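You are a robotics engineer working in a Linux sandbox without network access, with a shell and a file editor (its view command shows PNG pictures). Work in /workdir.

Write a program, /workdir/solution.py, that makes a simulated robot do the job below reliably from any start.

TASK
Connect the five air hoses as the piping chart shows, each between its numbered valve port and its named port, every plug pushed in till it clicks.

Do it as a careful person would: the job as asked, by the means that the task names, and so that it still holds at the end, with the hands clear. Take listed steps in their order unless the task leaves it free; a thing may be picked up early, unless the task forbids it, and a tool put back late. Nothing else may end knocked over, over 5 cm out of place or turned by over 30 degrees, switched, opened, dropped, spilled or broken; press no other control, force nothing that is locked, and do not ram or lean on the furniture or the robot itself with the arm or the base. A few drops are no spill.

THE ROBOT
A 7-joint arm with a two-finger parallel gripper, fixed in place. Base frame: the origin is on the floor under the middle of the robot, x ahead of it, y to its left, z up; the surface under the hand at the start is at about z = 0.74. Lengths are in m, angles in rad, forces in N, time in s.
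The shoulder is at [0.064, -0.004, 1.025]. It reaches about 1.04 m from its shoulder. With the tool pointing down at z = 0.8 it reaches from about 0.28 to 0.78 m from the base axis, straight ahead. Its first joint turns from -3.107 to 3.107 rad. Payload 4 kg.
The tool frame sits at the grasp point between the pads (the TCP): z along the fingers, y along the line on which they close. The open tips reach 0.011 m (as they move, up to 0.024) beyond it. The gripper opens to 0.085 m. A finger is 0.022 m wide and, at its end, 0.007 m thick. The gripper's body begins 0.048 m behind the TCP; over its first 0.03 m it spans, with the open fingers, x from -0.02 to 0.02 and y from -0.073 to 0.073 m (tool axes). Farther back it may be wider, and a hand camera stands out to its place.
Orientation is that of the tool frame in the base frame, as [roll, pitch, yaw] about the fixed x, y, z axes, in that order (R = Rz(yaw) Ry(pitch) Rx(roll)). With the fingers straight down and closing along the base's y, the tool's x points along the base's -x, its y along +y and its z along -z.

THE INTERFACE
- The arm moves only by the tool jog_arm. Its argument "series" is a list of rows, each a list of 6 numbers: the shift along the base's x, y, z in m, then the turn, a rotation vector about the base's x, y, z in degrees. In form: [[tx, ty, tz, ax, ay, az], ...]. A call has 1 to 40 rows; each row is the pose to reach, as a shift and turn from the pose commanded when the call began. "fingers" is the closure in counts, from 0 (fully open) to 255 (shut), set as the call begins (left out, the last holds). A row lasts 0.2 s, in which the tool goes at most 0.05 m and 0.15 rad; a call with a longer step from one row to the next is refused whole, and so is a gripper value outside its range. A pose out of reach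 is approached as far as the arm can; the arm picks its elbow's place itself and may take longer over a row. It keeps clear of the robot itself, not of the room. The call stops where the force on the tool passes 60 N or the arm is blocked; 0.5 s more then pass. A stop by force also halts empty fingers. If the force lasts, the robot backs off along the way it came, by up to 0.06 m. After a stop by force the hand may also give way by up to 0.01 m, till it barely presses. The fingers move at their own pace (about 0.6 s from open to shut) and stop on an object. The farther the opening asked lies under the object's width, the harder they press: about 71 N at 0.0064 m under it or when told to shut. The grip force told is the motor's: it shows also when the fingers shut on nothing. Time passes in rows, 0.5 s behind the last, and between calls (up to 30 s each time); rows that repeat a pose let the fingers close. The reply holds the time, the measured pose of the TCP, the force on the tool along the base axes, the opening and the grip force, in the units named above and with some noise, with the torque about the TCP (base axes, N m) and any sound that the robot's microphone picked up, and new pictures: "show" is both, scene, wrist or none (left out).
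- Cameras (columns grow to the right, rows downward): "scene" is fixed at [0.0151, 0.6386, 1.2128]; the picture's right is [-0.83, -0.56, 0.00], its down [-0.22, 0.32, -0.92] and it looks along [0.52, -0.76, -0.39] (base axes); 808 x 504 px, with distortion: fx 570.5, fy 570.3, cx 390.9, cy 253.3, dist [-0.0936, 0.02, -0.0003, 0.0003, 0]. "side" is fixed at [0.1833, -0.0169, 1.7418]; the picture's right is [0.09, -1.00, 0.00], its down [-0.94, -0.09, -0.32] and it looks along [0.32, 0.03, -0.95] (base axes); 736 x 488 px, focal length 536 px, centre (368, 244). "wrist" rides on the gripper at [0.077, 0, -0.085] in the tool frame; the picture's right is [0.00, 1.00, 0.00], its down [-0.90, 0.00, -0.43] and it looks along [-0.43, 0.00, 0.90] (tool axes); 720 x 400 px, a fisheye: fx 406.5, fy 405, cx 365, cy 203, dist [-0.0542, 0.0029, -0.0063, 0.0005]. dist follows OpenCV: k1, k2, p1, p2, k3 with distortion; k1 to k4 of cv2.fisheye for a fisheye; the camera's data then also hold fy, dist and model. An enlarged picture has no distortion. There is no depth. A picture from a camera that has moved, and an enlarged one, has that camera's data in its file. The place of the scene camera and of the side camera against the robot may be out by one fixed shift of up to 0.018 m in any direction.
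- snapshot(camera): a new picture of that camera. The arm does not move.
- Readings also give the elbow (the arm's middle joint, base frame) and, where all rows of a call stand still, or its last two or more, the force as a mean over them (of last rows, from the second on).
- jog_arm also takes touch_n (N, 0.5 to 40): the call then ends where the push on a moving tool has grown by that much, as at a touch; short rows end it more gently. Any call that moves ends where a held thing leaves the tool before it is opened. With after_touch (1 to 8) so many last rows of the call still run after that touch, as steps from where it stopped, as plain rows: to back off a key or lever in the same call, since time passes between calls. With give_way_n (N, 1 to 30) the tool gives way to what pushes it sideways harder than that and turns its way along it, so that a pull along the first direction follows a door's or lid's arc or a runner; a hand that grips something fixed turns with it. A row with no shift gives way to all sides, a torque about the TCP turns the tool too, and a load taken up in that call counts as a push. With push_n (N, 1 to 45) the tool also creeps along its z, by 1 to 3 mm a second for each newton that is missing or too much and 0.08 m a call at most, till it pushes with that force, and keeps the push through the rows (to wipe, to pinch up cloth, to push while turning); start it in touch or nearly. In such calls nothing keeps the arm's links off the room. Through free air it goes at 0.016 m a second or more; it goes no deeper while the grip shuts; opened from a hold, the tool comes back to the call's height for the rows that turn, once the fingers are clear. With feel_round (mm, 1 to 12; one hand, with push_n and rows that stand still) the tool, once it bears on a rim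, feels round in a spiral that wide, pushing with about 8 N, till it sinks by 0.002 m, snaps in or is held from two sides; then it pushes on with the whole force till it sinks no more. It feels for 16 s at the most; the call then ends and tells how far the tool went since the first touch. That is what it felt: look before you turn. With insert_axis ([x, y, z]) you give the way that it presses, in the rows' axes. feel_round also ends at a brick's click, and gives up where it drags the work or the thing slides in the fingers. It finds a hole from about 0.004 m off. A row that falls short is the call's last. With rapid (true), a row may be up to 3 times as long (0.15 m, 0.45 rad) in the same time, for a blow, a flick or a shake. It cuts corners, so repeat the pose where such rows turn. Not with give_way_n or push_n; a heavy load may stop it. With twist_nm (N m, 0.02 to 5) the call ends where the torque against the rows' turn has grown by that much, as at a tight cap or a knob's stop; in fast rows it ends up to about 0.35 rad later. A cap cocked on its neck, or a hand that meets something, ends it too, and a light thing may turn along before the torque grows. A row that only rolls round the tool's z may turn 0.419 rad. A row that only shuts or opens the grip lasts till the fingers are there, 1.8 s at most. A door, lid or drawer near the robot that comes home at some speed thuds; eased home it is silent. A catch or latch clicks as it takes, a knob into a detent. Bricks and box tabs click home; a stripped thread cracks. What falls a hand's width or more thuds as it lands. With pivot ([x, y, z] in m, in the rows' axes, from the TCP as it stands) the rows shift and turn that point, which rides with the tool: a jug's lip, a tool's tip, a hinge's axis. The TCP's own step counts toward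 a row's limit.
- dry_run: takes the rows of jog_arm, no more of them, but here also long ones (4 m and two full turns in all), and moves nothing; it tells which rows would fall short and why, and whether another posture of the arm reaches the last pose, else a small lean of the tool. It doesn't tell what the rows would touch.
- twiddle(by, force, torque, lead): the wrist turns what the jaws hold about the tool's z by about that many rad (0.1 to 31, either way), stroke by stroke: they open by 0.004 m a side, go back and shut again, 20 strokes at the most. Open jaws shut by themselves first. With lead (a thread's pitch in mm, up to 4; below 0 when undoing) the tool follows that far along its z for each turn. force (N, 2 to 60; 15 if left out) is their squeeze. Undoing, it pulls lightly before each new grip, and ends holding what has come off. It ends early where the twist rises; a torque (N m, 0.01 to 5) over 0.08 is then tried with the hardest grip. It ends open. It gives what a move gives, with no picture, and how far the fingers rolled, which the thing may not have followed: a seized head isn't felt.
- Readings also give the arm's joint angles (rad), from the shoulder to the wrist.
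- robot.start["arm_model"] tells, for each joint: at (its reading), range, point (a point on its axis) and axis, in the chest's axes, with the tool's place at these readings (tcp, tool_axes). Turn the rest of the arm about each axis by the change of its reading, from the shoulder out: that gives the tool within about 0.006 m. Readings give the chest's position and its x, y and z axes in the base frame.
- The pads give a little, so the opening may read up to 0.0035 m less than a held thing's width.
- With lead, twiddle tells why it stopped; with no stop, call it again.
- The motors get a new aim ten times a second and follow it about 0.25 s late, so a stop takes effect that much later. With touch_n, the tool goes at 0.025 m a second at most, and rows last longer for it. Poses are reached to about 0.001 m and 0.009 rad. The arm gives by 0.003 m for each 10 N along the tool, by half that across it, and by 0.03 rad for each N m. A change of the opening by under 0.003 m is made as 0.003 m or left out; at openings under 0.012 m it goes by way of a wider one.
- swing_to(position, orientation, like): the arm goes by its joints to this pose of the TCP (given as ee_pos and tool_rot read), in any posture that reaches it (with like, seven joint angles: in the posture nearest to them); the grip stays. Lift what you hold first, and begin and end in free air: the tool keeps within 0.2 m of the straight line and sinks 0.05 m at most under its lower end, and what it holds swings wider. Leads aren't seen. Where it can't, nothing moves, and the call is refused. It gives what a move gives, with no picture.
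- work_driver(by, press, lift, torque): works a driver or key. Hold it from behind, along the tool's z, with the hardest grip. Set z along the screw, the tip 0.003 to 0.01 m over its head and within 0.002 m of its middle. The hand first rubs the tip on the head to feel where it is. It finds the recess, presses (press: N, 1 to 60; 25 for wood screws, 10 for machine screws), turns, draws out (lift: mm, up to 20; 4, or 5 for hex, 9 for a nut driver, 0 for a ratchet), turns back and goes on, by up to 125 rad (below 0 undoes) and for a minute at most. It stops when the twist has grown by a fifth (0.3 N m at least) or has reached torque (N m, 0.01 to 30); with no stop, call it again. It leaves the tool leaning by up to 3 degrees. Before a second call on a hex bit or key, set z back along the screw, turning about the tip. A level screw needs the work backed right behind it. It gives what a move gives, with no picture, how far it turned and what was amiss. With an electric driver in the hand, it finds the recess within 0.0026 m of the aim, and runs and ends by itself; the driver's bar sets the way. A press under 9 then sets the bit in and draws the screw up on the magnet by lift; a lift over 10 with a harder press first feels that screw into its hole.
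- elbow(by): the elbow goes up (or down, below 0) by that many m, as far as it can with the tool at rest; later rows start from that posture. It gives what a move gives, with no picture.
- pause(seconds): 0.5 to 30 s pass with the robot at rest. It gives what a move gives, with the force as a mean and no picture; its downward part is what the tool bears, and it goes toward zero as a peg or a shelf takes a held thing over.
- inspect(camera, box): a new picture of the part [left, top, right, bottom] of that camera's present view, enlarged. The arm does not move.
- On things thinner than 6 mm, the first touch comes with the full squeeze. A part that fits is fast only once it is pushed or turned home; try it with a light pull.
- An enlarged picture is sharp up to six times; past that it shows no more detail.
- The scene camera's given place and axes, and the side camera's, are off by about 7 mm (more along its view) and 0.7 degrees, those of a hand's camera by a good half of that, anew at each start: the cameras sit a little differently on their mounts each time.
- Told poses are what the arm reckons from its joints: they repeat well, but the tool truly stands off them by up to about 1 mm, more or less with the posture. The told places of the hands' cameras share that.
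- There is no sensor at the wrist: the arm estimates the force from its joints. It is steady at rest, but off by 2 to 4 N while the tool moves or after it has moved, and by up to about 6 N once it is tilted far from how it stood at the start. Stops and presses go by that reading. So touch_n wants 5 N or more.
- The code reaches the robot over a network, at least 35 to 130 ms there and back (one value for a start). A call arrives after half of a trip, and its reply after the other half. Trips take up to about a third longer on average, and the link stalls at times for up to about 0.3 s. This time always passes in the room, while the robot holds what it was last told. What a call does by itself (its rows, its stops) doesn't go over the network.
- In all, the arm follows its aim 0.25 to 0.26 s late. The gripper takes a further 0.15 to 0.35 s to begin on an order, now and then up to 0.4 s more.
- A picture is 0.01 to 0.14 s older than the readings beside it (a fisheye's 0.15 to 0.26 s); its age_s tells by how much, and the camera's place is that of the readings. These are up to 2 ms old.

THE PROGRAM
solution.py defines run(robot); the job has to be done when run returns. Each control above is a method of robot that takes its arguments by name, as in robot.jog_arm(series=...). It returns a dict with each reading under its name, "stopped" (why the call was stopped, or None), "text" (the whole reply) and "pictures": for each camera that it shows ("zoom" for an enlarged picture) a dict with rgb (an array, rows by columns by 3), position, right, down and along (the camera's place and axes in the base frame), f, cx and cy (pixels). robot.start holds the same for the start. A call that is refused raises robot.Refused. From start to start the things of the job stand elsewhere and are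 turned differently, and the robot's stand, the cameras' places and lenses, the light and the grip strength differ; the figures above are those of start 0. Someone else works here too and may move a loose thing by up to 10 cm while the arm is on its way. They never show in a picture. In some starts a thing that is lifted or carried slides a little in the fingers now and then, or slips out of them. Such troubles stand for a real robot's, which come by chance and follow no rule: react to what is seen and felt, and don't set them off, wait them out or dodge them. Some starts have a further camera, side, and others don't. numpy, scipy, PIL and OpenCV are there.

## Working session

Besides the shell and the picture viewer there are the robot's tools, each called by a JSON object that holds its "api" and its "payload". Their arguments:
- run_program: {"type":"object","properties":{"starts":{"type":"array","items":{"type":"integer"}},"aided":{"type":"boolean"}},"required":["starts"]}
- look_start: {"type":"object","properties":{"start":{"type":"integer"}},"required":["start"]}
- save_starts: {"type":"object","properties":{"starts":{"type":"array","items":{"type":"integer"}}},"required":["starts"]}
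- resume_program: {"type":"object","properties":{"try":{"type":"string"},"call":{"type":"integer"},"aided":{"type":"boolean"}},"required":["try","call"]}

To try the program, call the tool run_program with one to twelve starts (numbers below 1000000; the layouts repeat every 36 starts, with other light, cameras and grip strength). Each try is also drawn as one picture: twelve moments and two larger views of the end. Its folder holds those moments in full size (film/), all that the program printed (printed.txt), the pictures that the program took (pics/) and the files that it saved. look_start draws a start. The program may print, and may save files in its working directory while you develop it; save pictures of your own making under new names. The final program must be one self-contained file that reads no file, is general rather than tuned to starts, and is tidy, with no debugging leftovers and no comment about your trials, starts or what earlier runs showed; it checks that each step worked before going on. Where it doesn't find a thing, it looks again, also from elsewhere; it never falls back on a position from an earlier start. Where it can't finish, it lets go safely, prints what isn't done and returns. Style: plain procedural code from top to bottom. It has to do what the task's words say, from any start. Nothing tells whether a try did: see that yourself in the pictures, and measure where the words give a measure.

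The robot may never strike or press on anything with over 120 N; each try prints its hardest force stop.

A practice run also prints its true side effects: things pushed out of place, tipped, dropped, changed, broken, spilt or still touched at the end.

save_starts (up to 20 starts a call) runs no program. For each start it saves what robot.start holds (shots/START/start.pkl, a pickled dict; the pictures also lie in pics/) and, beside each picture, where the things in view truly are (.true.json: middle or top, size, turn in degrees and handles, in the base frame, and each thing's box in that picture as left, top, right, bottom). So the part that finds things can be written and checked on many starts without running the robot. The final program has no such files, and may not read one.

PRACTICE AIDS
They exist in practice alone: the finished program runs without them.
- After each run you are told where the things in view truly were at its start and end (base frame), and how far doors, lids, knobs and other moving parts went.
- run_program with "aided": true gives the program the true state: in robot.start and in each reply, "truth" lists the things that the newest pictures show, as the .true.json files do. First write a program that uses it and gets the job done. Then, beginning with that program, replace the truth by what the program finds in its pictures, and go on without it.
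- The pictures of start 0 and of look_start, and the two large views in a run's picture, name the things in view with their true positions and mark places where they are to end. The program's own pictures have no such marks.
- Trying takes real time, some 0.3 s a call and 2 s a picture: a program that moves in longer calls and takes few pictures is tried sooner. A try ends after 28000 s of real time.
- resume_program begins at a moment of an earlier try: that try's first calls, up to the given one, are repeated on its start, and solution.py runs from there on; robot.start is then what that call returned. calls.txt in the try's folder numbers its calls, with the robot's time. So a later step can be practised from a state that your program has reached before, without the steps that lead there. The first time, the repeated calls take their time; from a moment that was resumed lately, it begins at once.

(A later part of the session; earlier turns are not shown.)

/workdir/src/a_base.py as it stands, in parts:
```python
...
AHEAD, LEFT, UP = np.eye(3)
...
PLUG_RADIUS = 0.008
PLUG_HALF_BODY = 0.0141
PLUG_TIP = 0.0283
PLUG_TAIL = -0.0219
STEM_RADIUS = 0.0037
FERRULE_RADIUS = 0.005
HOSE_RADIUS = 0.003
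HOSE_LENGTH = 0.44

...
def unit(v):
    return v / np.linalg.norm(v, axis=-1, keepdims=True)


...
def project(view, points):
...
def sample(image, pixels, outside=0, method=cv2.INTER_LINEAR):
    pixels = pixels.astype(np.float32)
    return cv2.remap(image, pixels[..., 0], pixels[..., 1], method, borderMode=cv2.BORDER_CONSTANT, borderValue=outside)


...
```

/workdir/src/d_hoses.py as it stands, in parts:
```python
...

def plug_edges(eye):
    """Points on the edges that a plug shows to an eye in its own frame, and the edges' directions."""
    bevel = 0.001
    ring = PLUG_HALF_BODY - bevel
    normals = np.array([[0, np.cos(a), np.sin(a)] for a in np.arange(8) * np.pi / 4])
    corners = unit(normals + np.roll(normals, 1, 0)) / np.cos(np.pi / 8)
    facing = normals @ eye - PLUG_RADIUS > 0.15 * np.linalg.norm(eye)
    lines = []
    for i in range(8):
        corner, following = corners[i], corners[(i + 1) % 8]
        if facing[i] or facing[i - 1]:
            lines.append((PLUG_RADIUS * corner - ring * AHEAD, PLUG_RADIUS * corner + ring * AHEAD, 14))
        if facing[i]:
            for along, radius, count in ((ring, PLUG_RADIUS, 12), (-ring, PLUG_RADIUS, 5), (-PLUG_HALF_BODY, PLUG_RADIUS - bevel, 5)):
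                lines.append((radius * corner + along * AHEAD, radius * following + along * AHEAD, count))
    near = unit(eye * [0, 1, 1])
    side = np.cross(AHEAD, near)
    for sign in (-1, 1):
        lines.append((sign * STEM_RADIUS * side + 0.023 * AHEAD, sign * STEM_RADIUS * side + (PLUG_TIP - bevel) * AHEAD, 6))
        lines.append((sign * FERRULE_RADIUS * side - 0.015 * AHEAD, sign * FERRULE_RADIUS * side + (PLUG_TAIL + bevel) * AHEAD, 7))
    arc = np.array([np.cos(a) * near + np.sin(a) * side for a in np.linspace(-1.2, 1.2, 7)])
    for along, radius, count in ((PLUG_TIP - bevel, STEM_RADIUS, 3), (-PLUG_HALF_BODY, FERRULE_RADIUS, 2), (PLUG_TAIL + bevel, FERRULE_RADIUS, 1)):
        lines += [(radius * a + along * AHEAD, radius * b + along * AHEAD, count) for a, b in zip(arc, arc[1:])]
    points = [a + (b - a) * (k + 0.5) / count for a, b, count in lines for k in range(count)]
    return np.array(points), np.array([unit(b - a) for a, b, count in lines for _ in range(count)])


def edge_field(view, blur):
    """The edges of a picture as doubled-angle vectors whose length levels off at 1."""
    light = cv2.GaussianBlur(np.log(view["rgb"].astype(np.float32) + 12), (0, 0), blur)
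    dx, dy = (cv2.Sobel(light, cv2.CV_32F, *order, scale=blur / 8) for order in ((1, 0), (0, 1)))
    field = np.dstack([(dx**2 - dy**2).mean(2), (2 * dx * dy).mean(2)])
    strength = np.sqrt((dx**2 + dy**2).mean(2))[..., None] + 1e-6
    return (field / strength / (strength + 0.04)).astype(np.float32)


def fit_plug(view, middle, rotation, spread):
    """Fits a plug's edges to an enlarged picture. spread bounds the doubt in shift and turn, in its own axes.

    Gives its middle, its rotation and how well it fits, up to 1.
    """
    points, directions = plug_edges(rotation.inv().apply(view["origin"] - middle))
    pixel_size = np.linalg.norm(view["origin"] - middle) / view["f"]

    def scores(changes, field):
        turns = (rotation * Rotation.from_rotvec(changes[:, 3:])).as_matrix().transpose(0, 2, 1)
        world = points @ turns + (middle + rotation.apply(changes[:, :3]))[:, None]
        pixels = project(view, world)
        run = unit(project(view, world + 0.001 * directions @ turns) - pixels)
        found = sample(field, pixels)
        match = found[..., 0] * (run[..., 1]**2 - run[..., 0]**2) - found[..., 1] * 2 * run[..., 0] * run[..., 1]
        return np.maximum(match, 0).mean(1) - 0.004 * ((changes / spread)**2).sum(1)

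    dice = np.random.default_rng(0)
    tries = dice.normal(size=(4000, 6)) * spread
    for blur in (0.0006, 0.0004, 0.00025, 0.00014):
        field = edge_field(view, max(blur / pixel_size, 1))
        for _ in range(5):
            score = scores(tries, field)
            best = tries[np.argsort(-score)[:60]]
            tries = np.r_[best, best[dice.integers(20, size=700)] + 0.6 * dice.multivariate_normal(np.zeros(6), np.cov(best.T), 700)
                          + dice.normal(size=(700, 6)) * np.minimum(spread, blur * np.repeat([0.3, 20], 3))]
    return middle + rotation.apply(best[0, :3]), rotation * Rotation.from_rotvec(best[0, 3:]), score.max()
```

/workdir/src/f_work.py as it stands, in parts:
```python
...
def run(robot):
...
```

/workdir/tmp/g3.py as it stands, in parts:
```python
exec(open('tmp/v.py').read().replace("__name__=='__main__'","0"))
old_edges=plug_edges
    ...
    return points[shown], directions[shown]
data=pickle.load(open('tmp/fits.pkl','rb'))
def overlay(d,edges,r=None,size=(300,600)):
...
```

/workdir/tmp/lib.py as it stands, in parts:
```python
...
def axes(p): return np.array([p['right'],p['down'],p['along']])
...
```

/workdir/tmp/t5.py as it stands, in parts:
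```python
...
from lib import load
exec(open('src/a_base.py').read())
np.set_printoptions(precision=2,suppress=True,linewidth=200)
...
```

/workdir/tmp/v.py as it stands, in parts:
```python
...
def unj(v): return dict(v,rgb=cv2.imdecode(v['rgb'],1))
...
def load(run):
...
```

View /workdir/tmp/a.png

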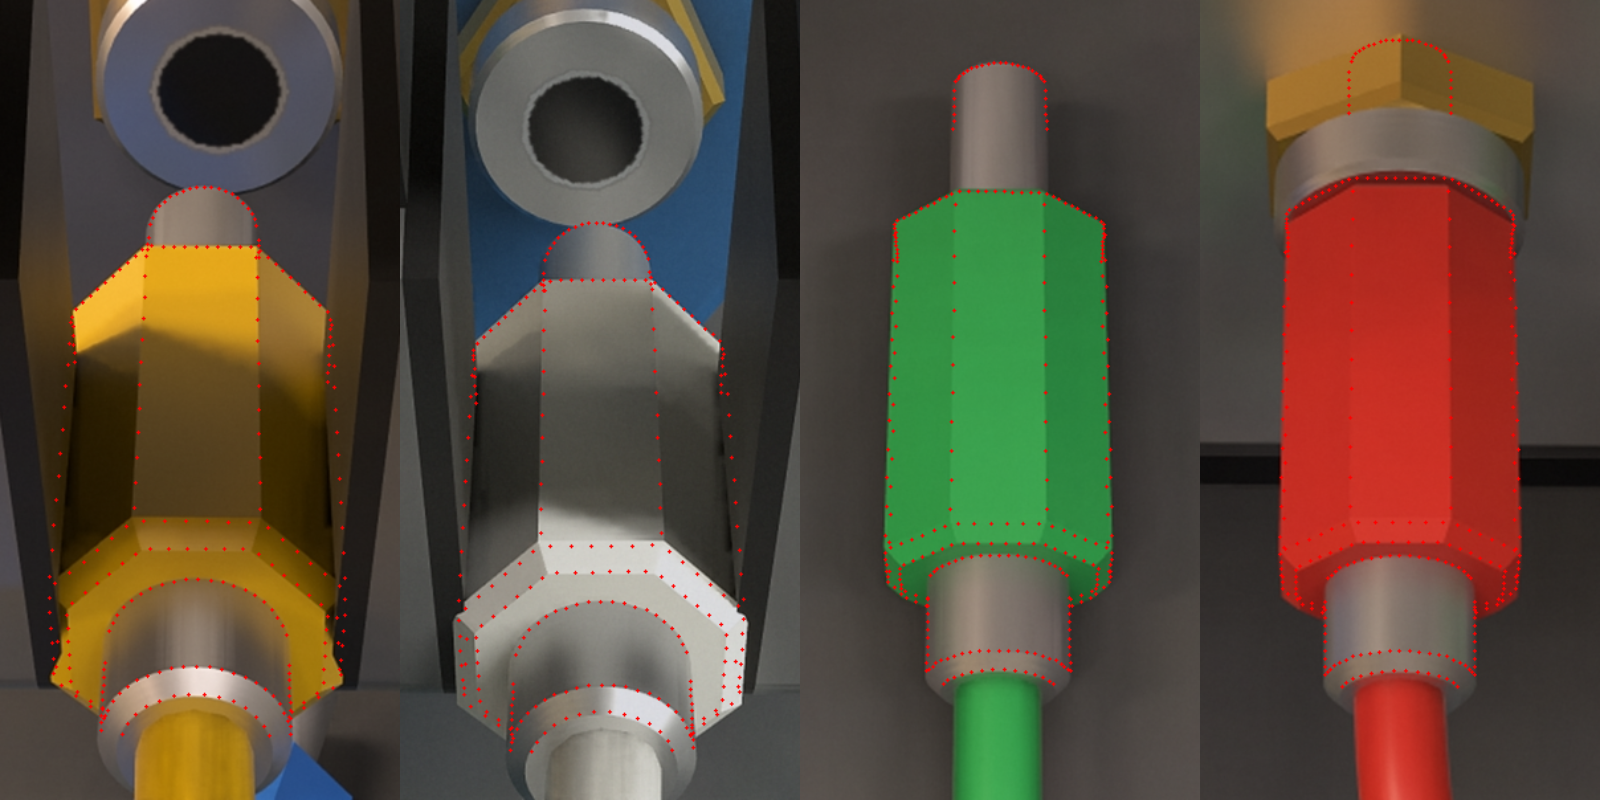

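```bash
cd /workdir && cat > tmp/g4.py <<'E'
exec(open('tmp/g3.py').read().replace("__name__=='__main__'","0"))
from scipy.optimize import minimize
def edges(eye,P):
    bevel,front,rear,fr,fb,tail,sr,tipb=P
    normals = np.array([[0, np.cos(a), np.sin(a)] for a in np.arange(8) * np.pi / 4])
    corners = unit(normals + np.roll(normals, 1, 0)) / np.cos(np.pi / 8)
    lines = []
    for corner, following in zip(corners, np.roll(corners, 1, 0)):
        lines.append((PLUG_RADIUS * corner - (rear-bevel) * AHEAD, PLUG_RADIUS * corner + front * AHEAD, 12))
        for along, radius, count in ((front, PLUG_RADIUS, 10), (-(rear-bevel), PLUG_RADIUS, 6), (-rear, PLUG_RADIUS - bevel*np.cos(np.pi/8), 6)):
            lines.append((radius * corner + along * AHEAD, radius * following + along * AHEAD, count))
    near = unit(eye * [0, 1, 1])
    side = np.cross(AHEAD, near)
    for sign in (-1, 1):
        lines.append((sign * sr * side + 0.023 * AHEAD, sign * sr * side + (PLUG_TIP - tipb) * AHEAD, 6))
        lines.append((sign * fr * side - 0.015 * AHEAD, sign * fr * side + (tail + fb) * AHEAD, 10))
    arc = np.array([np.cos(a) * near + np.sin(a) * side for a in np.linspace(-1.4, 1.4, 8)])
    for along, radius, count in ((PLUG_TIP - tipb, sr, 3), (-rear, fr, 3), (tail + fb, fr, 3), (tail, fr-fb, 2)):
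        lines += [(radius * a + along * AHEAD, radius * b + along * AHEAD, count) for a, b in zip(arc, arc[1:])]
    points = np.array([a + (b - a) * (k + 0.5) / count for a, b, count in lines for k in range(count)])
    directions = np.array([unit(b - a) for a, b, count in lines for _ in range(count)])
    return points,directions
def shown(points,eye):
    bevel=0.001;ring=PLUG_HALF_BODY-bevel
    normals = np.array([[0, np.cos(a), np.sin(a)] for a in np.arange(8) * np.pi / 4])
    sight = points + np.linspace(0.001, 0.03, 30)[:, None, None] * unit(eye - points)
    girth = np.interp(sight[..., 0], [PLUG_TAIL, PLUG_TAIL + bevel, -PLUG_HALF_BODY, -ring, ring, PLUG_HALF_BODY], [HOSE_RADIUS, FERRULE_RADIUS, FERRULE_RADIUS, PLUG_RADIUS, PLUG_RADIUS, 0])
    return (np.abs(sight @ normals.T).max(-1) > girth - 0.0004).all(0)
def score(view,field,m,R,pts,dirs):
    w=m+R.apply(pts);px=project(view,w);run=unit(project(view,w+0.001*R.apply(dirs))-px)
    f=sample(field,px[None])[0]
    return np.maximum(f[:,0]*(run[:,1]**2-run[:,0]**2)-f[:,1]*2*run[:,0]*run[:,1],0).mean()
if __name__=='__main__':
    P0=np.array([0.001,0.0131,0.0141,0.005,0.001,-0.0219,0.0037,0.001])
    H=[d for d in data if d['kind']=='hand' and d['r'][2]>0.58][::7];T=[d for d in data if d['kind']=='table' and d['r'][2]>0.58][::9]
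    items=[]
    for d in H+T:
        v=unj(d['v']);m,R,_=d['r'];eye=R.inv().apply(v['origin']-m)
        items.append([v,edge_field(v,max(0.00016/(np.linalg.norm(eye)/v['f']),1)),m,R,eye,shown(edges(eye,P0)[0],eye)])
    print(len(H),len(T))
    P=P0.copy()
    for it in range(5):
        for I in items:
            v,f,m,R,eye,k=I;p,dd=edges(eye,P);p,dd=p[k],dd[k]
            ray=unit(eye);B=np.array([ray*6,unit(np.cross(ray,LEFT)),np.cross(ray,unit(np.cross(ray,LEFT)))])*1e-4
            g=lambda x:(m+R.apply(x[:3]@B),R*Rotation.from_rotvec(x[3:]*0.008))
            r=minimize(lambda x:-score(v,f,*g(x),p,dd),np.zeros(6),method='Nelder-Mead',options=dict(initial_simplex=np.r_[np.zeros((1,6)),np.eye(6)],maxfev=200))
            I[2],I[3]=g(r.x)
        def tot(P):
            s=[]
            for v,f,m,R,eye,k in items:
                p,dd=edges(eye,P);s.append(score(v,f,m,R,p[k],dd[k]))
            return np.mean(s)
        for j in range(len(P)):
            ds=np.array([-3,-2,-1,-.5,0,.5,1,2,3])*1e-4;s=[tot(P+d*np.eye(len(P))[j]) for d in ds]
            P[j]+=ds[np.argmax(s)]
        print(it,np.round(P*1000,2),'%.3f'%max(s),flush=True)
E
time python tmp/g4.py
```

```text
Traceback (most recent call last):
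  File "/workdir/tmp/g4.py", line 1, in <module>
    exec(open('tmp/g3.py').read().replace("__name__=='__main__'","0"))
    ~~~~^^^^^^^^^^^^^^^^^^^^^^^^^^^^^^^^^^^^^^^^^^^^^^^^^^^^^^^^^^^^^^
  File "<string>", line 1, in <module>
  File "<string>", line 33, in <module>
IndexError: list index out of range

real	0m0.511s
user	0m0.584s
sys	0m0.068s
```

```bash
cd /workdir && sed -i "1s/.*/exec(open('tmp\/g3.py').read().rsplit('if __name__',1)[0])/" tmp/g4.py && time python tmp/g4.py
```

```text
14 14
0 [  1.2   13.05  14.1    5.     1.05 -21.95   3.7    1.  ] 0.626
1 [  1.2   13.05  14.1    5.     1.05 -21.95   3.7    1.  ] 0.630
2 [  1.2   13.05  14.1    5.     1.05 -21.95   3.7    1.  ] 0.631
3 [  1.2   13.05  14.1    5.     1.05 -21.95   3.7    1.  ] 0.631
4 [  1.2   13.05  14.1    5.     1.05 -21.95   3.7    1.  ] 0.631
real	0m49.351s
user	0m49.110s
sys	0m0.368s
```

```bash
cd /workdir && python - <<'E'
import re
s=open('src/d_hoses.py').read()
a=s.index('def plug_edges');b=s.index('def edge_field')
open('tmp/old_edges.py','w').write(s[a:b].replace('def plug_edges','def old_edges'))
new='''def plug_edges(eye):
    """Points on the edges that a plug shows to an eye in its own frame, and the edges' directions."""
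    ring, shoulder = PLUG_HALF_BODY - BEVEL, PLUG_TAIL + BEVEL
    normals = np.array([[0, np.cos(a), np.sin(a)] for a in np.arange(8) * np.pi / 4])
    corners = unit(normals + np.roll(normals, 1, 0)) / np.cos(np.pi / 8)
    lines = []
    for corner, following in zip(corners, np.roll(corners, 1, 0)):
        lines.append((PLUG_RADIUS * corner - ring * AHEAD, PLUG_RADIUS * corner + ring * AHEAD, 12))
        for along, radius, count in ((ring, PLUG_RADIUS, 10), (-ring, PLUG_RADIUS, 6), (-PLUG_HALF_BODY, PLUG_RADIUS - BEVEL, 6)):
            lines.append((radius * corner + along * AHEAD, radius * following + along * AHEAD, count))
    near = unit(eye * [0, 1, 1])
    side = np.cross(AHEAD, near)
    for sign in (-1, 1):
        lines.append((sign * STEM_RADIUS * side + 0.023 * AHEAD, sign * STEM_RADIUS * side + (PLUG_TIP - BEVEL) * AHEAD, 6))
        lines.append((sign * FERRULE_RADIUS * side - 0.015 * AHEAD, sign * FERRULE_RADIUS * side + shoulder * AHEAD, 10))
    arc = np.array([np.cos(a) * near + np.sin(a) * side for a in np.linspace(-1.4, 1.4, 8)])
    for along, radius, count in ((PLUG_TIP - BEVEL, STEM_RADIUS, 3), (-PLUG_HALF_BODY, FERRULE_RADIUS, 3),
                                 (shoulder, FERRULE_RADIUS, 3), (PLUG_TAIL, FERRULE_RADIUS - BEVEL, 2)):
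        lines += [(radius * a + along * AHEAD, radius * b + along * AHEAD, count) for a, b in zip(arc, arc[1:])]
    points = np.array([a + (b - a) * (k + 0.5) / count for a, b, count in lines for k in range(count)])
    directions = np.array([unit(b - a) for a, b, count in lines for _ in range(count)])
    sight = points + np.linspace(0.001, 0.03, 30)[:, None, None] * unit(eye - points)
    girth = np.interp(sight[..., 0], [PLUG_TAIL, shoulder, -PLUG_HALF_BODY, -ring, ring, PLUG_HALF_BODY],
                      [HOSE_RADIUS, FERRULE_RADIUS, FERRULE_RADIUS, PLUG_RADIUS, PLUG_RADIUS, 0])
    shown = ((sight @ normals.T).max(-1) > girth - 0.0003).all(0)
    return points[shown], directions[shown]


'''
open('src/d_hoses.py','w').write(s[:a]+new+s[b:])
s=open('src/a_base.py').read()
open('src/a_base.py','w').write(s.replace("HOSE_RADIUS = 0.003\n","BEVEL = 0.0011\nHOSE_RADIUS = 0.003\n"))
E
cat > tmp/g5.py <<'E'
exec(open('tmp/v.py').read().replace("__name__=='__main__'","0"))
exec(open('tmp/old_edges.py').read())
data=pickle.load(open('tmp/fits.pkl','rb'))
if sys.argv[1]=='old': plug_edges=old_edges
np.set_printoptions(precision=1,suppress=True,linewidth=200)
H=[d for d in data if d['kind']=='hand' and (d['colour']=='white' or d['r'][2]<0.56 or hash(d['step'])%5==0)]
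rng=np.random.default_rng(1)
out=[]
for d in H:
    v=unj(d['v']);m,R,s=d['r'];ray=unit(m-v['origin'])
    res=[]
    for off in (0,-0.005,0.005):
        a=fit_plug(v,m+off*ray+rng.normal(size=3)*[0.001,0.0005,0.001],d['R'],np.array([0.003, 0.001, 0.002, 0.03, 0.08, 0.02]))
        res.append(((a[0]-m)@ray*1000,a[2]))
    res=np.array(res);out.append(res)
    if np.ptp(res[:,0])>0.8 or abs(res[0,0])>1 or res[0,1]<0.48: print(d['run'],d['step'],d['colour'],'%.2f'%s,res[:,0],np.round(res[:,1]*100))
out=np.array(out);print(len(out),'median spread',np.median(np.ptp(out[...,0],axis=1)),'bias',np.median(out[:,0,0]),'score pct',np.percentile(out[:,0,1],[0,5,25,50])*100)
E
(OMP_NUM_THREADS=1 python tmp/g5.py old > tmp/o.txt &  OMP_NUM_THREADS=1 python tmp/g5.py new > tmp/n.txt; wait); echo OLD; cat tmp/o.txt; echo NEW; cat tmp/n.txt
```

```text
OLD
009_start0 0 yellow 0.64 [ 0.4 -0.9  2.5] [65. 64. 64.]
009_start0 5 blue 0.61 [ 0.5 -0.7  2.3] [61. 60. 59.]
009_start0 7 white 0.56 [ 0.  -1.8  1.3] [57. 56. 54.]
009_start0 8 white 0.58 [-1.1 -1.3  2.1] [60. 59. 56.]
009_start1 0 green 0.59 [ 0.6 -0.9  1.9] [59. 59. 57.]
009_start1 2 green 0.55 [ 0.1 -1.6  1.5] [56. 56. 55.]
009_start1 3 white 0.53 [-0.1 -0.5  2.2] [54. 53. 52.]
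009_start1 4 white 0.51 [ 0.9 -1.3  4.1] [52. 52. 51.]
009_start1 5 yellow 0.55 [ 0.2 -0.3  1.2] [57. 57. 56.]
009_start1 10 red 0.54 [ 1.5 -1.6  1.8] [55. 55. 54.]
009_start26 0 yellow 0.59 [ 0.7 -0.2  2.3] [59. 59. 57.]
009_start26 2 blue 0.52 [ 0.6 -1.2  2.5] [52. 50. 50.]
009_start26 5 green 0.55 [ 1.6 -0.2  2.9] [56. 54. 54.]
009_start26 7 white 0.51 [-0.  -0.3  3.1] [51. 51. 49.]
009_start26 8 white 0.54 [ 1.1 -1.1  3.1] [54. 53. 53.]
009_start30 0 yellow 0.63 [ 0.2 -0.9  1.8] [63. 63. 60.]
009_start30 5 white 0.53 [ 4.7 -0.8  5.7] [45. 53. 46.]
009_start30 6 white 0.57 [ 0.2 -0.6  3.3] [57. 57. 55.]
009_start30 6 white 0.56 [-0.3 -1.4  2.6] [56. 55. 54.]
009_start33 0 yellow 0.65 [-0.1 -1.5  1.3] [65. 64. 63.]
009_start33 3 white 0.56 [ 1.5 -0.7  3.8] [56. 56. 54.]
009_start33 5 green 0.61 [-0.9 -1.3  1.3] [62. 61. 59.]
009_start33 17 white 0.58 [ 0.4 -1.3  3.2] [57. 57. 56.]
009_start7 0 red 0.67 [ 0.8 -0.7  2. ] [67. 67. 65.]
009_start7 0 red 0.63 [ 0.1 -1.7  1.2] [63. 63. 60.]
009_start7 3 white 0.55 [ 0.7 -1.9  3.3] [55. 55. 51.]
009_start7 5 white 0.60 [ 1.7 -0.3  3.4] [59. 60. 57.]
009_start7 9 red 0.52 [-0.1 -1.   2. ] [52. 51. 51.]
012_start0 0 yellow 0.65 [ 0.6 -1.1  2.6] [66. 65. 64.]
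012_start0 4 white 0.55 [ 1.2 -0.8  3.1] [55. 55. 53.]
012_start0 5 white 0.57 [ 1.4 -0.9  3.1] [56. 57. 54.]
012_start0 7 green 0.55 [ 0.5 -0.6  1.3] [55. 54. 53.]
012_start0 10 blue 0.62 [ 0.3 -1.1  1.5] [63. 63. 61.]
012_start23 0 green 0.62 [ 0.1 -0.8  1.6] [62. 62. 60.]
012_start23 2 white 0.55 [ 0.6 -1.6  2.2] [54. 53. 53.]
012_start23 3 white 0.54 [ 0.4 -1.6  4. ] [54. 52. 52.]
012_start23 5 blue 0.59 [ 0.4 -0.9  2.4] [59. 58. 57.]
012_start30 0 yellow 0.63 [-0.5 -1.3  1.7] [64. 63. 61.]
012_start30 4 white 0.56 [ 0.  -0.4  0.5] [56. 55. 54.]
012_start30 5 white 0.49 [0.6 0.1 2. ] [51. 49. 49.]
012_start30 5 white 0.49 [ 0.4 -1.2  2.4] [49. 48. 47.]
012_start30 5 white 0.42 [ 1.3 -0.5  1.5] [42. 41. 43.]
012_start30 5 white 0.41 [-2.7 -5.2  0.8] [50. 50. 45.]
012_start30 5 white 0.50 [ 0.1 -3.2  1. ] [50. 51. 47.]
012_start30 5 white 0.49 [ 0.2 -2.3  3. ] [49. 50. 46.]
012_start33 0 yellow 0.65 [1.  0.1 3.2] [64. 64. 62.]
012_start33 5 blue 0.55 [-0.  -0.9  1.9] [55. 54. 53.]
012_start33 8 red 0.55 [ 0.8 -0.4  4. ] [55. 55. 53.]
012_start33 9 white 0.59 [ 0.2 -0.9  2.8] [58. 57. 57.]
012_start33 10 white 0.55 [-0.6 -0.7  0.7] [55. 54. 53.]
012_start35 0 yellow 0.63 [ 0.9 -0.7  2.1] [63. 62. 60.]
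012_start35 2 white 0.56 [ 0.7 -0.8  1.9] [55. 55. 53.]
012_start35 3 white 0.54 [-0.7 -1.6  3.1] [55. 54. 52.]
012_start35 5 red 0.61 [ 0.6 -1.6  1. ] [60. 59. 58.]
012_start35 5 red 0.58 [-1.  -2.4  1.9] [58. 58. 55.]
012_start5 0 red 0.62 [ 0.5 -0.5  1.7] [62. 62. 59.]
012_start5 0 red 0.62 [ 0.7 -0.8  1.1] [61. 61. 61.]
012_start5 2 white 0.53 [-0.1 -1.8  3.3] [53. 53. 52.]
012_start5 3 white 0.54 [-1.2 -2.   4.1] [55. 54. 52.]
012_start5 5 green 0.60 [ 0.3 -0.7  1.9] [60. 59. 58.]
012_start5 6 blue 0.50 [ 0.  -1.6  1.5] [51. 50. 49.]
61 median spread 3.1394293766324908 bias 0.3856673698621062 score pct [42.  49.4 54.3 56. ]
NEW
009_start0 0 yellow 0.64 [ 0.1 -0.8  1.2] [64. 62. 62.]
009_start0 5 blue 0.61 [ 0.2 -0.7  0.9] [61. 60. 58.]
009_start0 7 white 0.56 [-0.7 -1.5 -0.3] [54. 53. 52.]
009_start0 8 white 0.58 [-1.3 -2.3 -1.5] [55. 56. 52.]
009_start1 0 green 0.59 [-0.9 -1.3  0.4] [60. 60. 57.]
009_start1 2 green 0.55 [-0.9 -2.6 -0.5] [58. 58. 55.]
009_start1 3 white 0.53 [-1.5 -1.6  0.3] [54. 53. 50.]
009_start1 4 white 0.51 [ 0.3 -0.7  1.8] [52. 51. 51.]
009_start1 5 yellow 0.55 [-1.3 -1.5 -1.1] [61. 61. 59.]
009_start1 10 red 0.54 [ 0.9 -1.9  1.4] [59. 59. 57.]
009_start26 0 yellow 0.59 [0.6 0.1 1.6] [63. 62. 61.]
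009_start26 2 blue 0.52 [ 0.1 -0.1  1.4] [61. 60. 58.]
009_start26 5 green 0.55 [ 1.1 -0.3  2.7] [58. 57. 57.]
009_start26 8 white 0.54 [-0.  -0.5  1.2] [56. 56. 56.]
009_start30 0 yellow 0.63 [-0.2 -0.9  1.4] [63. 63. 60.]
009_start30 5 white 0.53 [-1.3 -1.6  5.9] [53. 53. 38.]
009_start30 6 white 0.57 [-0.9 -1.3 -0.1] [58. 57. 55.]
009_start30 6 white 0.56 [-0.9 -1.3 -0.4] [56. 55. 54.]
009_start33 0 yellow 0.65 [-0.9 -1.4  0.5] [64. 64. 62.]
009_start33 3 white 0.56 [-0.6 -1.8  0.5] [53. 54. 49.]
009_start33 5 green 0.61 [-0.3 -1.2  0.8] [62. 61. 60.]
009_start33 17 white 0.58 [-1.9 -2.   5.1] [56. 56. 41.]
009_start7 0 red 0.67 [ 0.9 -0.3  2.1] [65. 64. 63.]
009_start7 0 red 0.63 [-0.7 -1.8  0.8] [62. 61. 59.]
009_start7 3 white 0.55 [-0.7 -2.   1.5] [52. 52. 49.]
009_start7 5 white 0.60 [ 1.  -0.3  1.4] [57. 56. 55.]
009_start7 9 red 0.52 [-0.1 -1.5  2. ] [56. 56. 54.]
012_start0 0 yellow 0.65 [ 0.6 -0.2  1.4] [65. 64. 63.]
012_start0 4 white 0.55 [ 0.8 -1.   1.4] [55. 54. 53.]
012_start0 5 white 0.57 [-1.  -1.3  0.2] [54. 56. 50.]
012_start0 7 green 0.55 [-1.1 -1.7  1.5] [57. 57. 53.]
012_start0 10 blue 0.62 [-1.4 -1.9 -0.4] [61. 60. 57.]
012_start23 0 green 0.62 [-1.1 -1.5 -0.4] [61. 62. 59.]
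012_start23 2 white 0.55 [-0.5 -0.8  0.4] [52. 52. 51.]
012_start23 3 white 0.54 [ 2.2 -1.6  5.5] [39. 53. 40.]
012_start23 5 blue 0.59 [-0.8 -1.5 -0.2] [59. 59. 57.]
012_start30 0 yellow 0.63 [-1.9 -2.3 -0.7] [63. 63. 60.]
012_start30 4 white 0.56 [-0.5 -0.9  0.2] [54. 53. 52.]
012_start30 5 white 0.49 [-0.4 -1.7  2.1] [40. 38. 39.]
012_start30 5 white 0.49 [ 0.2 -2.   1.9] [40. 39. 39.]
012_start30 5 white 0.42 [-7.7 -8.5 -6.7] [46. 52. 44.]
012_start30 5 white 0.41 [-7.7 -7.9 -7. ] [50. 53. 44.]
012_start30 5 white 0.50 [-4.6 -5.6 -4.8] [51. 54. 45.]
012_start30 5 white 0.49 [-3.  -3.6 -2.6] [51. 53. 46.]
012_start33 0 yellow 0.65 [0.5 0.4 1.5] [65. 65. 63.]
012_start33 5 blue 0.55 [ 0.1 -0.3  1. ] [58. 57. 57.]
012_start33 8 red 0.55 [-0.2 -0.8  0.7] [58. 58. 56.]
012_start33 9 white 0.59 [-0.2 -0.6  0.7] [56. 55. 53.]
012_start33 10 white 0.55 [-0.8 -1.1 -0.3] [50. 50. 49.]
012_start35 0 yellow 0.63 [-0.3 -1.3  0.2] [61. 61. 59.]
012_start35 2 white 0.56 [-0.8 -1.5  6.5] [53. 53. 41.]
012_start35 3 white 0.54 [-0.4 -0.9  0.1] [53. 53. 51.]
012_start35 5 red 0.61 [-1.2 -2.   0.7] [60. 60. 56.]
012_start35 5 red 0.58 [-1.2 -2.3  0.2] [58. 59. 55.]
012_start5 0 red 0.62 [-0.3 -1.4  0.8] [61. 62. 57.]
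012_start5 0 red 0.62 [-0.1 -0.8  0.4] [61. 61. 60.]
012_start5 2 white 0.53 [-0.1 -1.1  1.3] [52. 51. 51.]
012_start5 3 white 0.54 [-0.9 -1.8  1.1] [52. 51. 50.]
012_start5 5 green 0.60 [ 0.2 -0.8  1.2] [59. 58. 57.]
012_start5 6 blue 0.50 [-0.1 -1.1  1.4] [52. 52. 50.]
61 median spread 1.7107804153904516 bias -0.48575388486255294 score pct [39.  46.2 52.8 56.6]
```

```bash
cd /workdir && python - <<'E'
s=open('src/d_hoses.py').read()
a=s.index('def fit_plug')
new='''def fit_plug(view, middle, rotation, spread):
    """Fits a plug's edges to an enlarged picture. spread bounds the doubt in shift and turn, in its own axes.

    Gives its middle, its rotation and how well it fits, up to 1.
    """
    eye = rotation.inv().apply(view["origin"] - middle)
    points, directions = plug_edges(eye)

    def scores(changes, field):
        turns = (rotation * Rotation.from_rotvec(changes[:, 3:])).as_matrix().transpose(0, 2, 1)
        world = points @ turns + (middle + rotation.apply(changes[:, :3]))[:, None]
        pixels = project(view, world)
        run = unit(project(view, world + 0.001 * directions @ turns) - pixels)
        found = sample(field, pixels)
        match = found[..., 0] * (run[..., 1]**2 - run[..., 0]**2) - found[..., 1] * 2 * run[..., 0] * run[..., 1]
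        return np.maximum(match, 0).mean(1) - 0.004 * ((changes / spread)**2).sum(1)

    dice = np.random.default_rng(0)
    tries = dice.normal(size=(4000, 6)) * spread
    for blur in (0.0006, 0.0004, 0.00025, 0.00014):
        field = edge_field(view, max(blur * view["f"] / np.linalg.norm(eye), 1))
        for _ in range(5):
            score = scores(tries, field)
            best = tries[np.argsort(-score)[:60]]
            bred = (best[dice.integers(20, size=700)] + 0.6 * dice.multivariate_normal(np.zeros(6), np.cov(best.T), 700)
                    + dice.normal(size=(700, 6)) * np.minimum(spread, blur * np.repeat([0.3, 20], 3)) * dice.random((700, 1)))
            # Depth shows least, so half of the tries also jump along the line of sight to one of the plug's edges.
            bred[::2, :3] += dice.normal(size=(350, 1)) * 1.5 * spread[2] * unit(eye - best[0, :3] - dice.choice(points, 350))
            tries = np.r_[best, bred]
    return middle + rotation.apply(best[0, :3]), rotation * Rotation.from_rotvec(best[0, 3:]), score.max()
'''
open('src/d_hoses.py','w').write(s[:a]+new)
E
sed -i 's/np.ptp(res\[:,0\])>0.8 or abs(res\[0,0\])>1 or/np.ptp(res[:,0])>1.3 or abs(res[0,0])>1.7 or/' tmp/g5.py; time OMP_NUM_THREADS=1 python tmp/g5.py new
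```

```text
009_start0 0 yellow 0.64 [ 0.3 -0.5  1.2] [64. 63. 62.]
009_start0 5 blue 0.61 [ 0.1 -0.6  0.9] [61. 60. 58.]
009_start0 8 white 0.58 [-1.7 -2.1 -1.3] [56. 56. 52.]
009_start1 0 green 0.59 [-0.8 -1.4  0.2] [60. 60. 58.]
009_start1 2 green 0.55 [-1.2 -2.6 -0.3] [58. 58. 55.]
009_start1 3 white 0.53 [-1.2 -1.8  2.1] [54. 53. 49.]
009_start1 4 white 0.51 [ 0.2 -0.9  2.1] [52. 52. 51.]
009_start1 10 red 0.54 [ 0.6 -1.7  1.1] [59. 59. 57.]
009_start26 0 yellow 0.59 [ 0.6 -0.1  1.5] [63. 62. 61.]
009_start26 5 green 0.55 [ 0.7 -0.3  2.6] [58. 57. 57.]
009_start26 8 white 0.54 [-0.2 -0.8  0.8] [56. 56. 56.]
009_start30 0 yellow 0.63 [-0.2 -0.8  0.8] [63. 63. 61.]
009_start33 0 yellow 0.65 [-1.  -1.4  0. ] [64. 64. 63.]
009_start33 5 green 0.61 [-0.4 -1.3  0.2] [62. 61. 60.]
009_start33 17 white 0.58 [-1.8 -2.  -1. ] [56. 56. 52.]
009_start7 0 red 0.67 [ 0.8 -0.4  1.3] [65. 64. 63.]
009_start7 0 red 0.63 [-1.  -1.4  0.4] [62. 61. 59.]
009_start7 3 white 0.55 [-0.4 -2.   1.7] [52. 52. 48.]
009_start7 5 white 0.60 [1.  0.2 1.5] [57. 56. 55.]
009_start7 9 red 0.52 [-0.6 -1.7 -0.1] [56. 56. 55.]
012_start0 0 yellow 0.65 [ 0.6 -0.2  1.4] [65. 64. 63.]
012_start0 4 white 0.55 [ 0.9 -0.8  1.4] [55. 54. 53.]
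012_start0 10 blue 0.62 [-1.5 -2.1 -0.5] [61. 61. 57.]
012_start23 3 white 0.54 [-5.4 -6.9 -2.7] [41. 40. 48.]
012_start30 0 yellow 0.63 [-2.2 -2.3 -1. ] [63. 63. 60.]
012_start30 5 white 0.49 [-6.2 -6.7  2.9] [53. 53. 39.]
012_start30 5 white 0.49 [-7.9 -9.1  2. ] [49. 50. 39.]
012_start30 5 white 0.42 [-8.1 -8.5 -1.1] [47. 52. 33.]
012_start30 5 white 0.41 [-7.8 -8.  -6.5] [50. 53. 44.]
012_start30 5 white 0.50 [-5.1 -5.6 -4.5] [51. 54. 44.]
012_start30 5 white 0.49 [-3.1 -3.6 -2.6] [51. 53. 46.]
012_start33 8 red 0.55 [-0.2 -0.8  0.6] [59. 58. 56.]
012_start35 0 yellow 0.63 [-0.3 -1.2  0.2] [61. 61. 59.]
012_start35 5 red 0.61 [-0.5 -2.1  0.3] [59. 60. 57.]
012_start35 5 red 0.58 [-1.7 -2.4 -0.1] [59. 59. 56.]
012_start5 0 red 0.62 [-0.4 -1.3  1.1] [61. 62. 57.]
012_start5 2 white 0.53 [-0.2 -1.1  1.5] [52. 51. 51.]
012_start5 3 white 0.54 [-0.8 -1.5  1.1] [52. 51. 50.]
012_start5 6 blue 0.50 [-0.  -1.   0.4] [52. 52. 50.]
61 median spread 1.438675111871256 bias -0.6458270504759861 score pct [41.3 50.3 52.8 56.6]
real	3m39.163s
user	3m32.645s
sys	0m11.113s
```

```bash
cd /workdir && python - <<'E'
s=open('src/d_hoses.py').read()
a=s.index('def fit_plug')
new='''def fit_plug(view, middle, rotation, spread):
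    """Fits a plug's edges to an enlarged picture. spread bounds the doubt in shift and turn, in its own axes.

    Depth shows least, and neighbouring edges are easily mistaken, so five ranges of depth are searched apart.
    Gives its middle, its rotation and how well it fits, up to 1.
    """
    eye = rotation.inv().apply(view["origin"] - middle)
    points, directions = plug_edges(eye)
    ends = middle + rotation.apply(points), middle + rotation.apply(points + 0.001 * directions)
    run = unit(project(view, ends[1]) - project(view, ends[0]))
    wanted = np.c_[run[:, 1]**2 - run[:, 0]**2, -2 * run[:, 0] * run[:, 1]]
    sight, depths = np.r_[unit(eye), 0, 0, 0], 1.5 * spread[2] * np.arange(-2, 3)[:, None]

    def scores(changes, field):
        flat = changes.reshape(-1, 6)
        turns = (rotation * Rotation.from_rotvec(flat[:, 3:])).as_matrix().transpose(0, 2, 1)
        found = sample(field, project(view, points @ turns + (middle + rotation.apply(flat[:, :3]))[:, None]))
        match = np.maximum(np.einsum("ijk,jk->ij", found, wanted), 0).mean(1) - 0.004 * ((flat / spread)**2).sum(1)
        return match.reshape(changes.shape[:2]) - (np.abs(changes @ sight - depths) > spread[2])

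    dice = np.random.default_rng(0)
    tries = dice.normal(size=(len(depths), 1000, 6)) * spread
    tries += (depths - 0.8 * tries @ sight)[..., None] * sight
    for blur in (0.0006, 0.0004, 0.00025, 0.00014):
        field = edge_field(view, max(blur * view["f"] / np.linalg.norm(eye), 1))
        for _ in range(6):
            best = np.take_along_axis(tries, np.argsort(-scores(tries, field))[:, :30, None], 1)
            parent, first, second = (best[:, dice.integers(count, size=170)] for count in (8, 30, 30))
            jitter = dice.normal(size=parent.shape) * dice.random((170, 1)) * np.minimum(spread, blur * np.repeat([0.6, 40], 3))
            tries = np.concatenate([best, parent + 0.6 * (first - second) + jitter], 1)
    score = scores(tries, field)
    change = tries.reshape(-1, 6)[score.argmax()]
    return middle + rotation.apply(change[:3]), rotation * Rotation.from_rotvec(change[3:]), score.max()
'''
open('src/d_hoses.py','w').write(s[:a]+new)
E
time OMP_NUM_THREADS=1 python tmp/g5.py new
```

```text
009_start0 5 blue 0.61 [ 0.3 -0.7  0.9] [61. 60. 58.]
009_start0 8 white 0.58 [-1.8 -2.1 -0. ] [56. 56. 51.]
009_start1 0 green 0.59 [-0.8 -1.3  0.6] [60. 60. 58.]
009_start1 2 green 0.55 [-1.  -2.9 -0.2] [58. 58. 55.]
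009_start1 3 white 0.53 [-1.5 -1.9 -0.6] [54. 53. 50.]
009_start1 4 white 0.51 [ 0.4 -0.9  1.9] [52. 51. 51.]
009_start1 10 red 0.54 [ 0.5 -1.8  1.3] [59. 59. 57.]
009_start26 0 yellow 0.59 [ 1.  -0.1  1.3] [63. 62. 61.]
009_start26 5 green 0.55 [ 0.8 -0.6  2.5] [59. 57. 56.]
009_start26 8 white 0.54 [-0.3 -0.7  0.6] [56. 56. 56.]
009_start30 0 yellow 0.63 [ 0.  -0.7  1.1] [63. 63. 61.]
009_start30 5 white 0.53 [-1.4 -2.  -0.2] [53. 53. 48.]
009_start30 6 white 0.57 [-0.7 -1.2  0.1] [58. 57. 54.]
009_start30 6 white 0.56 [-0.6 -1.4 -0. ] [56. 55. 54.]
009_start33 17 white 0.58 [-1.8 -2.1 -1.2] [56. 56. 52.]
009_start7 0 red 0.63 [-1.2 -1.4  0.9] [62. 61. 59.]
009_start7 3 white 0.55 [-0.9 -1.8  1.3] [52. 52. 49.]
009_start7 5 white 0.60 [1.1 0.1 1.5] [57. 56. 55.]
009_start7 9 red 0.52 [-2.1 -1.8  0.8] [56. 56. 54.]
012_start0 0 yellow 0.65 [ 0.6 -0.6  1.6] [65. 64. 63.]
012_start0 4 white 0.55 [ 0.7 -0.8  1.4] [55. 54. 53.]
012_start0 5 white 0.57 [-0.3 -1.3  0. ] [54. 56. 50.]
012_start0 7 green 0.55 [-1.  -1.4  1.3] [57. 57. 53.]
012_start0 10 blue 0.62 [-1.6 -1.9 -0.2] [61. 61. 56.]
012_start23 0 green 0.62 [-0.7 -1.5  0.1] [61. 62. 59.]
012_start23 2 white 0.55 [-0.3 -0.9  0.4] [52. 52. 51.]
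012_start23 3 white 0.54 [-1.4 -1.7  5.9] [54. 53. 40.]
012_start23 5 blue 0.59 [-1.  -1.7  0.1] [59. 59. 56.]
012_start30 0 yellow 0.63 [-2.2 -2.1 -0.4] [63. 63. 60.]
012_start30 5 white 0.49 [-4.9 -6.2  2.8] [53. 54. 39.]
012_start30 5 white 0.49 [-4.9 -1.7  1.5] [49. 38. 39.]
012_start30 5 white 0.42 [-6.7 -8.9 -4.5] [45. 52. 42.]
012_start30 5 white 0.41 [-7.7 -8.2 -3.7] [51. 53. 40.]
012_start30 5 white 0.50 [-4.5 -5.7 -2.4] [51. 54. 43.]
012_start30 5 white 0.49 [-3.2 -3.6 -1.7] [51. 53. 45.]
012_start35 0 yellow 0.63 [-0.4 -1.2  0.2] [61. 61. 59.]
012_start35 3 white 0.54 [-1.4 -1.   0.6] [53. 53. 51.]
012_start35 5 red 0.61 [-0.8 -2.   0.2] [60. 60. 57.]
012_start35 5 red 0.58 [-0.9 -2.2 -0.1] [58. 59. 56.]
012_start5 0 red 0.62 [-0.3 -1.4  1.5] [61. 62. 57.]
012_start5 2 white 0.53 [-0.1 -1.   1.5] [52. 51. 51.]
012_start5 3 white 0.54 [-1.  -1.6  1.2] [52. 51. 50.]
012_start5 6 blue 0.50 [ 0.2 -0.9  1.1] [52. 52. 50.]
61 median spread 1.6624744848814168 bias -0.6402569680534846 score pct [45.4 50.5 53.2 56.6]
real	2m55.272s
user	2m52.996s
sys	0m11.411s
```

```bash
cd /workdir && python - <<'E'
import re,glob,numpy as np
rows=[]
for f in sorted(glob.glob('runs/012_*/log.txt')+glob.glob('runs/009_*/log.txt')):
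    for l in open(f):
        if l.startswith('push'):
            t=np.array([[float(a),-int(b),int(c),int(d)] for a,b,c,d in re.findall(r'(-?[0-9.]+):(-?\d+),(-?\d+),(-?\d+)',l)])
            rows.append((f[5:16],l.split()[1],[t[t[:,0]<d,1].max() for d in (5,7,8,9,10)],t[t[:,1].argmax(),0],t[:,1].max(),t[(t[:,0]>3)&(t[:,0]<9),3].mean()))
ok=[r for r in rows if r[1]=='True']
print(len(ok),np.percentile([r[2] for r in ok],[50,90,100],axis=0))
print('z load',np.percentile([r[5] for r in ok],[0,10,50,90,100]))
for r in rows:
    if r[1]!='True' or r[2][3]>15: print(r)
E
grep -h "^push" runs/012_start35/log.txt | head -4
```

```text
117 [[ 1.  6.  6.  6.  6.]
 [ 4.  9.  9.  9. 10.]
 [ 7. 10. 12. 12. 15.]]
z load [-3.         -1.33333333 -0.2         0.75        2.4       ]
('009_start33', 'False', [np.float64(3.0), np.float64(5.0), np.float64(7.0), np.float64(7.0), np.float64(8.0)], np.float64(11.5), np.float64(24.0), np.float64(0.0))
('009_start7/', 'False', [np.float64(8.0), np.float64(9.0), np.float64(9.0), np.float64(9.0), np.float64(16.0)], np.float64(11.3), np.float64(27.0), np.float64(0.2))
('009_start7/', 'False', [np.float64(4.0), np.float64(9.0), np.float64(9.0), np.float64(10.0), np.float64(12.0)], np.float64(12.0), np.float64(26.0), np.float64(0.0))
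('012_start0/', 'False', [np.float64(5.0), np.float64(8.0), np.float64(8.0), np.float64(8.0), np.float64(10.0)], np.float64(11.8), np.float64(29.0), np.float64(0.6))
('012_start30', 'False', [np.float64(1.0), np.float64(27.0), np.float64(27.0), np.float64(27.0), np.float64(27.0)], np.float64(6.2), np.float64(27.0), np.float64(1.6666666666666667))
('012_start30', 'False', [np.float64(0.0), np.float64(0.0), np.float64(47.0), np.float64(50.0), np.float64(50.0)], np.float64(8.1), np.float64(50.0), np.float64(1.631578947368421))
('012_start33', 'False', [np.float64(1.0), np.float64(7.0), np.float64(7.0), np.float64(7.0), np.float64(9.0)], np.float64(12.0), np.float64(26.0), np.float64(0.6))
('012_start35', 'False', [np.float64(1.0), np.float64(10.0), np.float64(14.0), np.float64(14.0), np.float64(14.0)], np.float64(11.6), np.float64(27.0), np.float64(0.6))
('012_start35', 'False', [np.float64(4.0), np.float64(10.0), np.float64(10.0), np.float64(10.0), np.float64(10.0)], np.float64(11.4), np.float64(27.0), np.float64(-0.4))
('012_start5/', 'False', [np.float64(8.0), np.float64(9.0), np.float64(9.0), np.float64(9.0), np.float64(16.0)], np.float64(10.8), np.float64(27.0), np.float64(1.6))
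push True max 23 cap 40 -3.6:0,0,0 -1.8:0,0,0 0.7:0,1,0 2.5:-1,0,0 4.4:-2,0,0 5.2:-3,0,0 5.3:-5,0,1 6.3:-7,-2,1 9.5:-7,-2,2 10.4:-10,-3,2 11.0:-16,-4,3 11.7:-18,-4,3 12.2:-22,-4,3 16.1:-21,-3,2 16.1:-2,-1,1 lat [-0.3 -0.5]
push True max 17 cap 36 -3.4:0,0,0 -1.7:0,0,0 -0.1:0,0,0 2.4:0,0,1 4.0:-2,0,1 5.8:-4,0,0 6.9:-6,0,-1 9.9:-5,0,-1 11.2:-8,0,-1 11.7:-12,0,-1 12.7:-16,0,0 16.3:-14,0,-1 16.4:-3,0,-1 lat [-0.1 -0.9]
push True max 14 cap 27 -3.0:0,0,0 -1.0:0,0,0 1.2:0,0,0 2.4:0,0,0 4.5:0,-1,0 5.2:-2,-1,0 6.0:-4,0,0 9.1:-3,-1,-1 10.1:-6,0,0 11.1:-11,0,0 11.7:-14,0,0 15.9:-13,0,-1 16.0:0,-1,0 lat [-0.1 -0.7]
push True max 23 cap 27 -2.8:0,0,0 -1.8:0,0,0 0.6:0,0,0 2.9:0,1,0 4.1:-1,2,1 5.0:-4,2,2 5.4:-5,3,1 6.1:-8,2,2 9.8:-7,2,1 10.2:-10,2,2 10.8:-15,2,4 11.5:-20,2,4 12.1:-22,1,4 16.1:-21,1,1 16.2:0,0,1 lat [ 0.1 -0.3]
```

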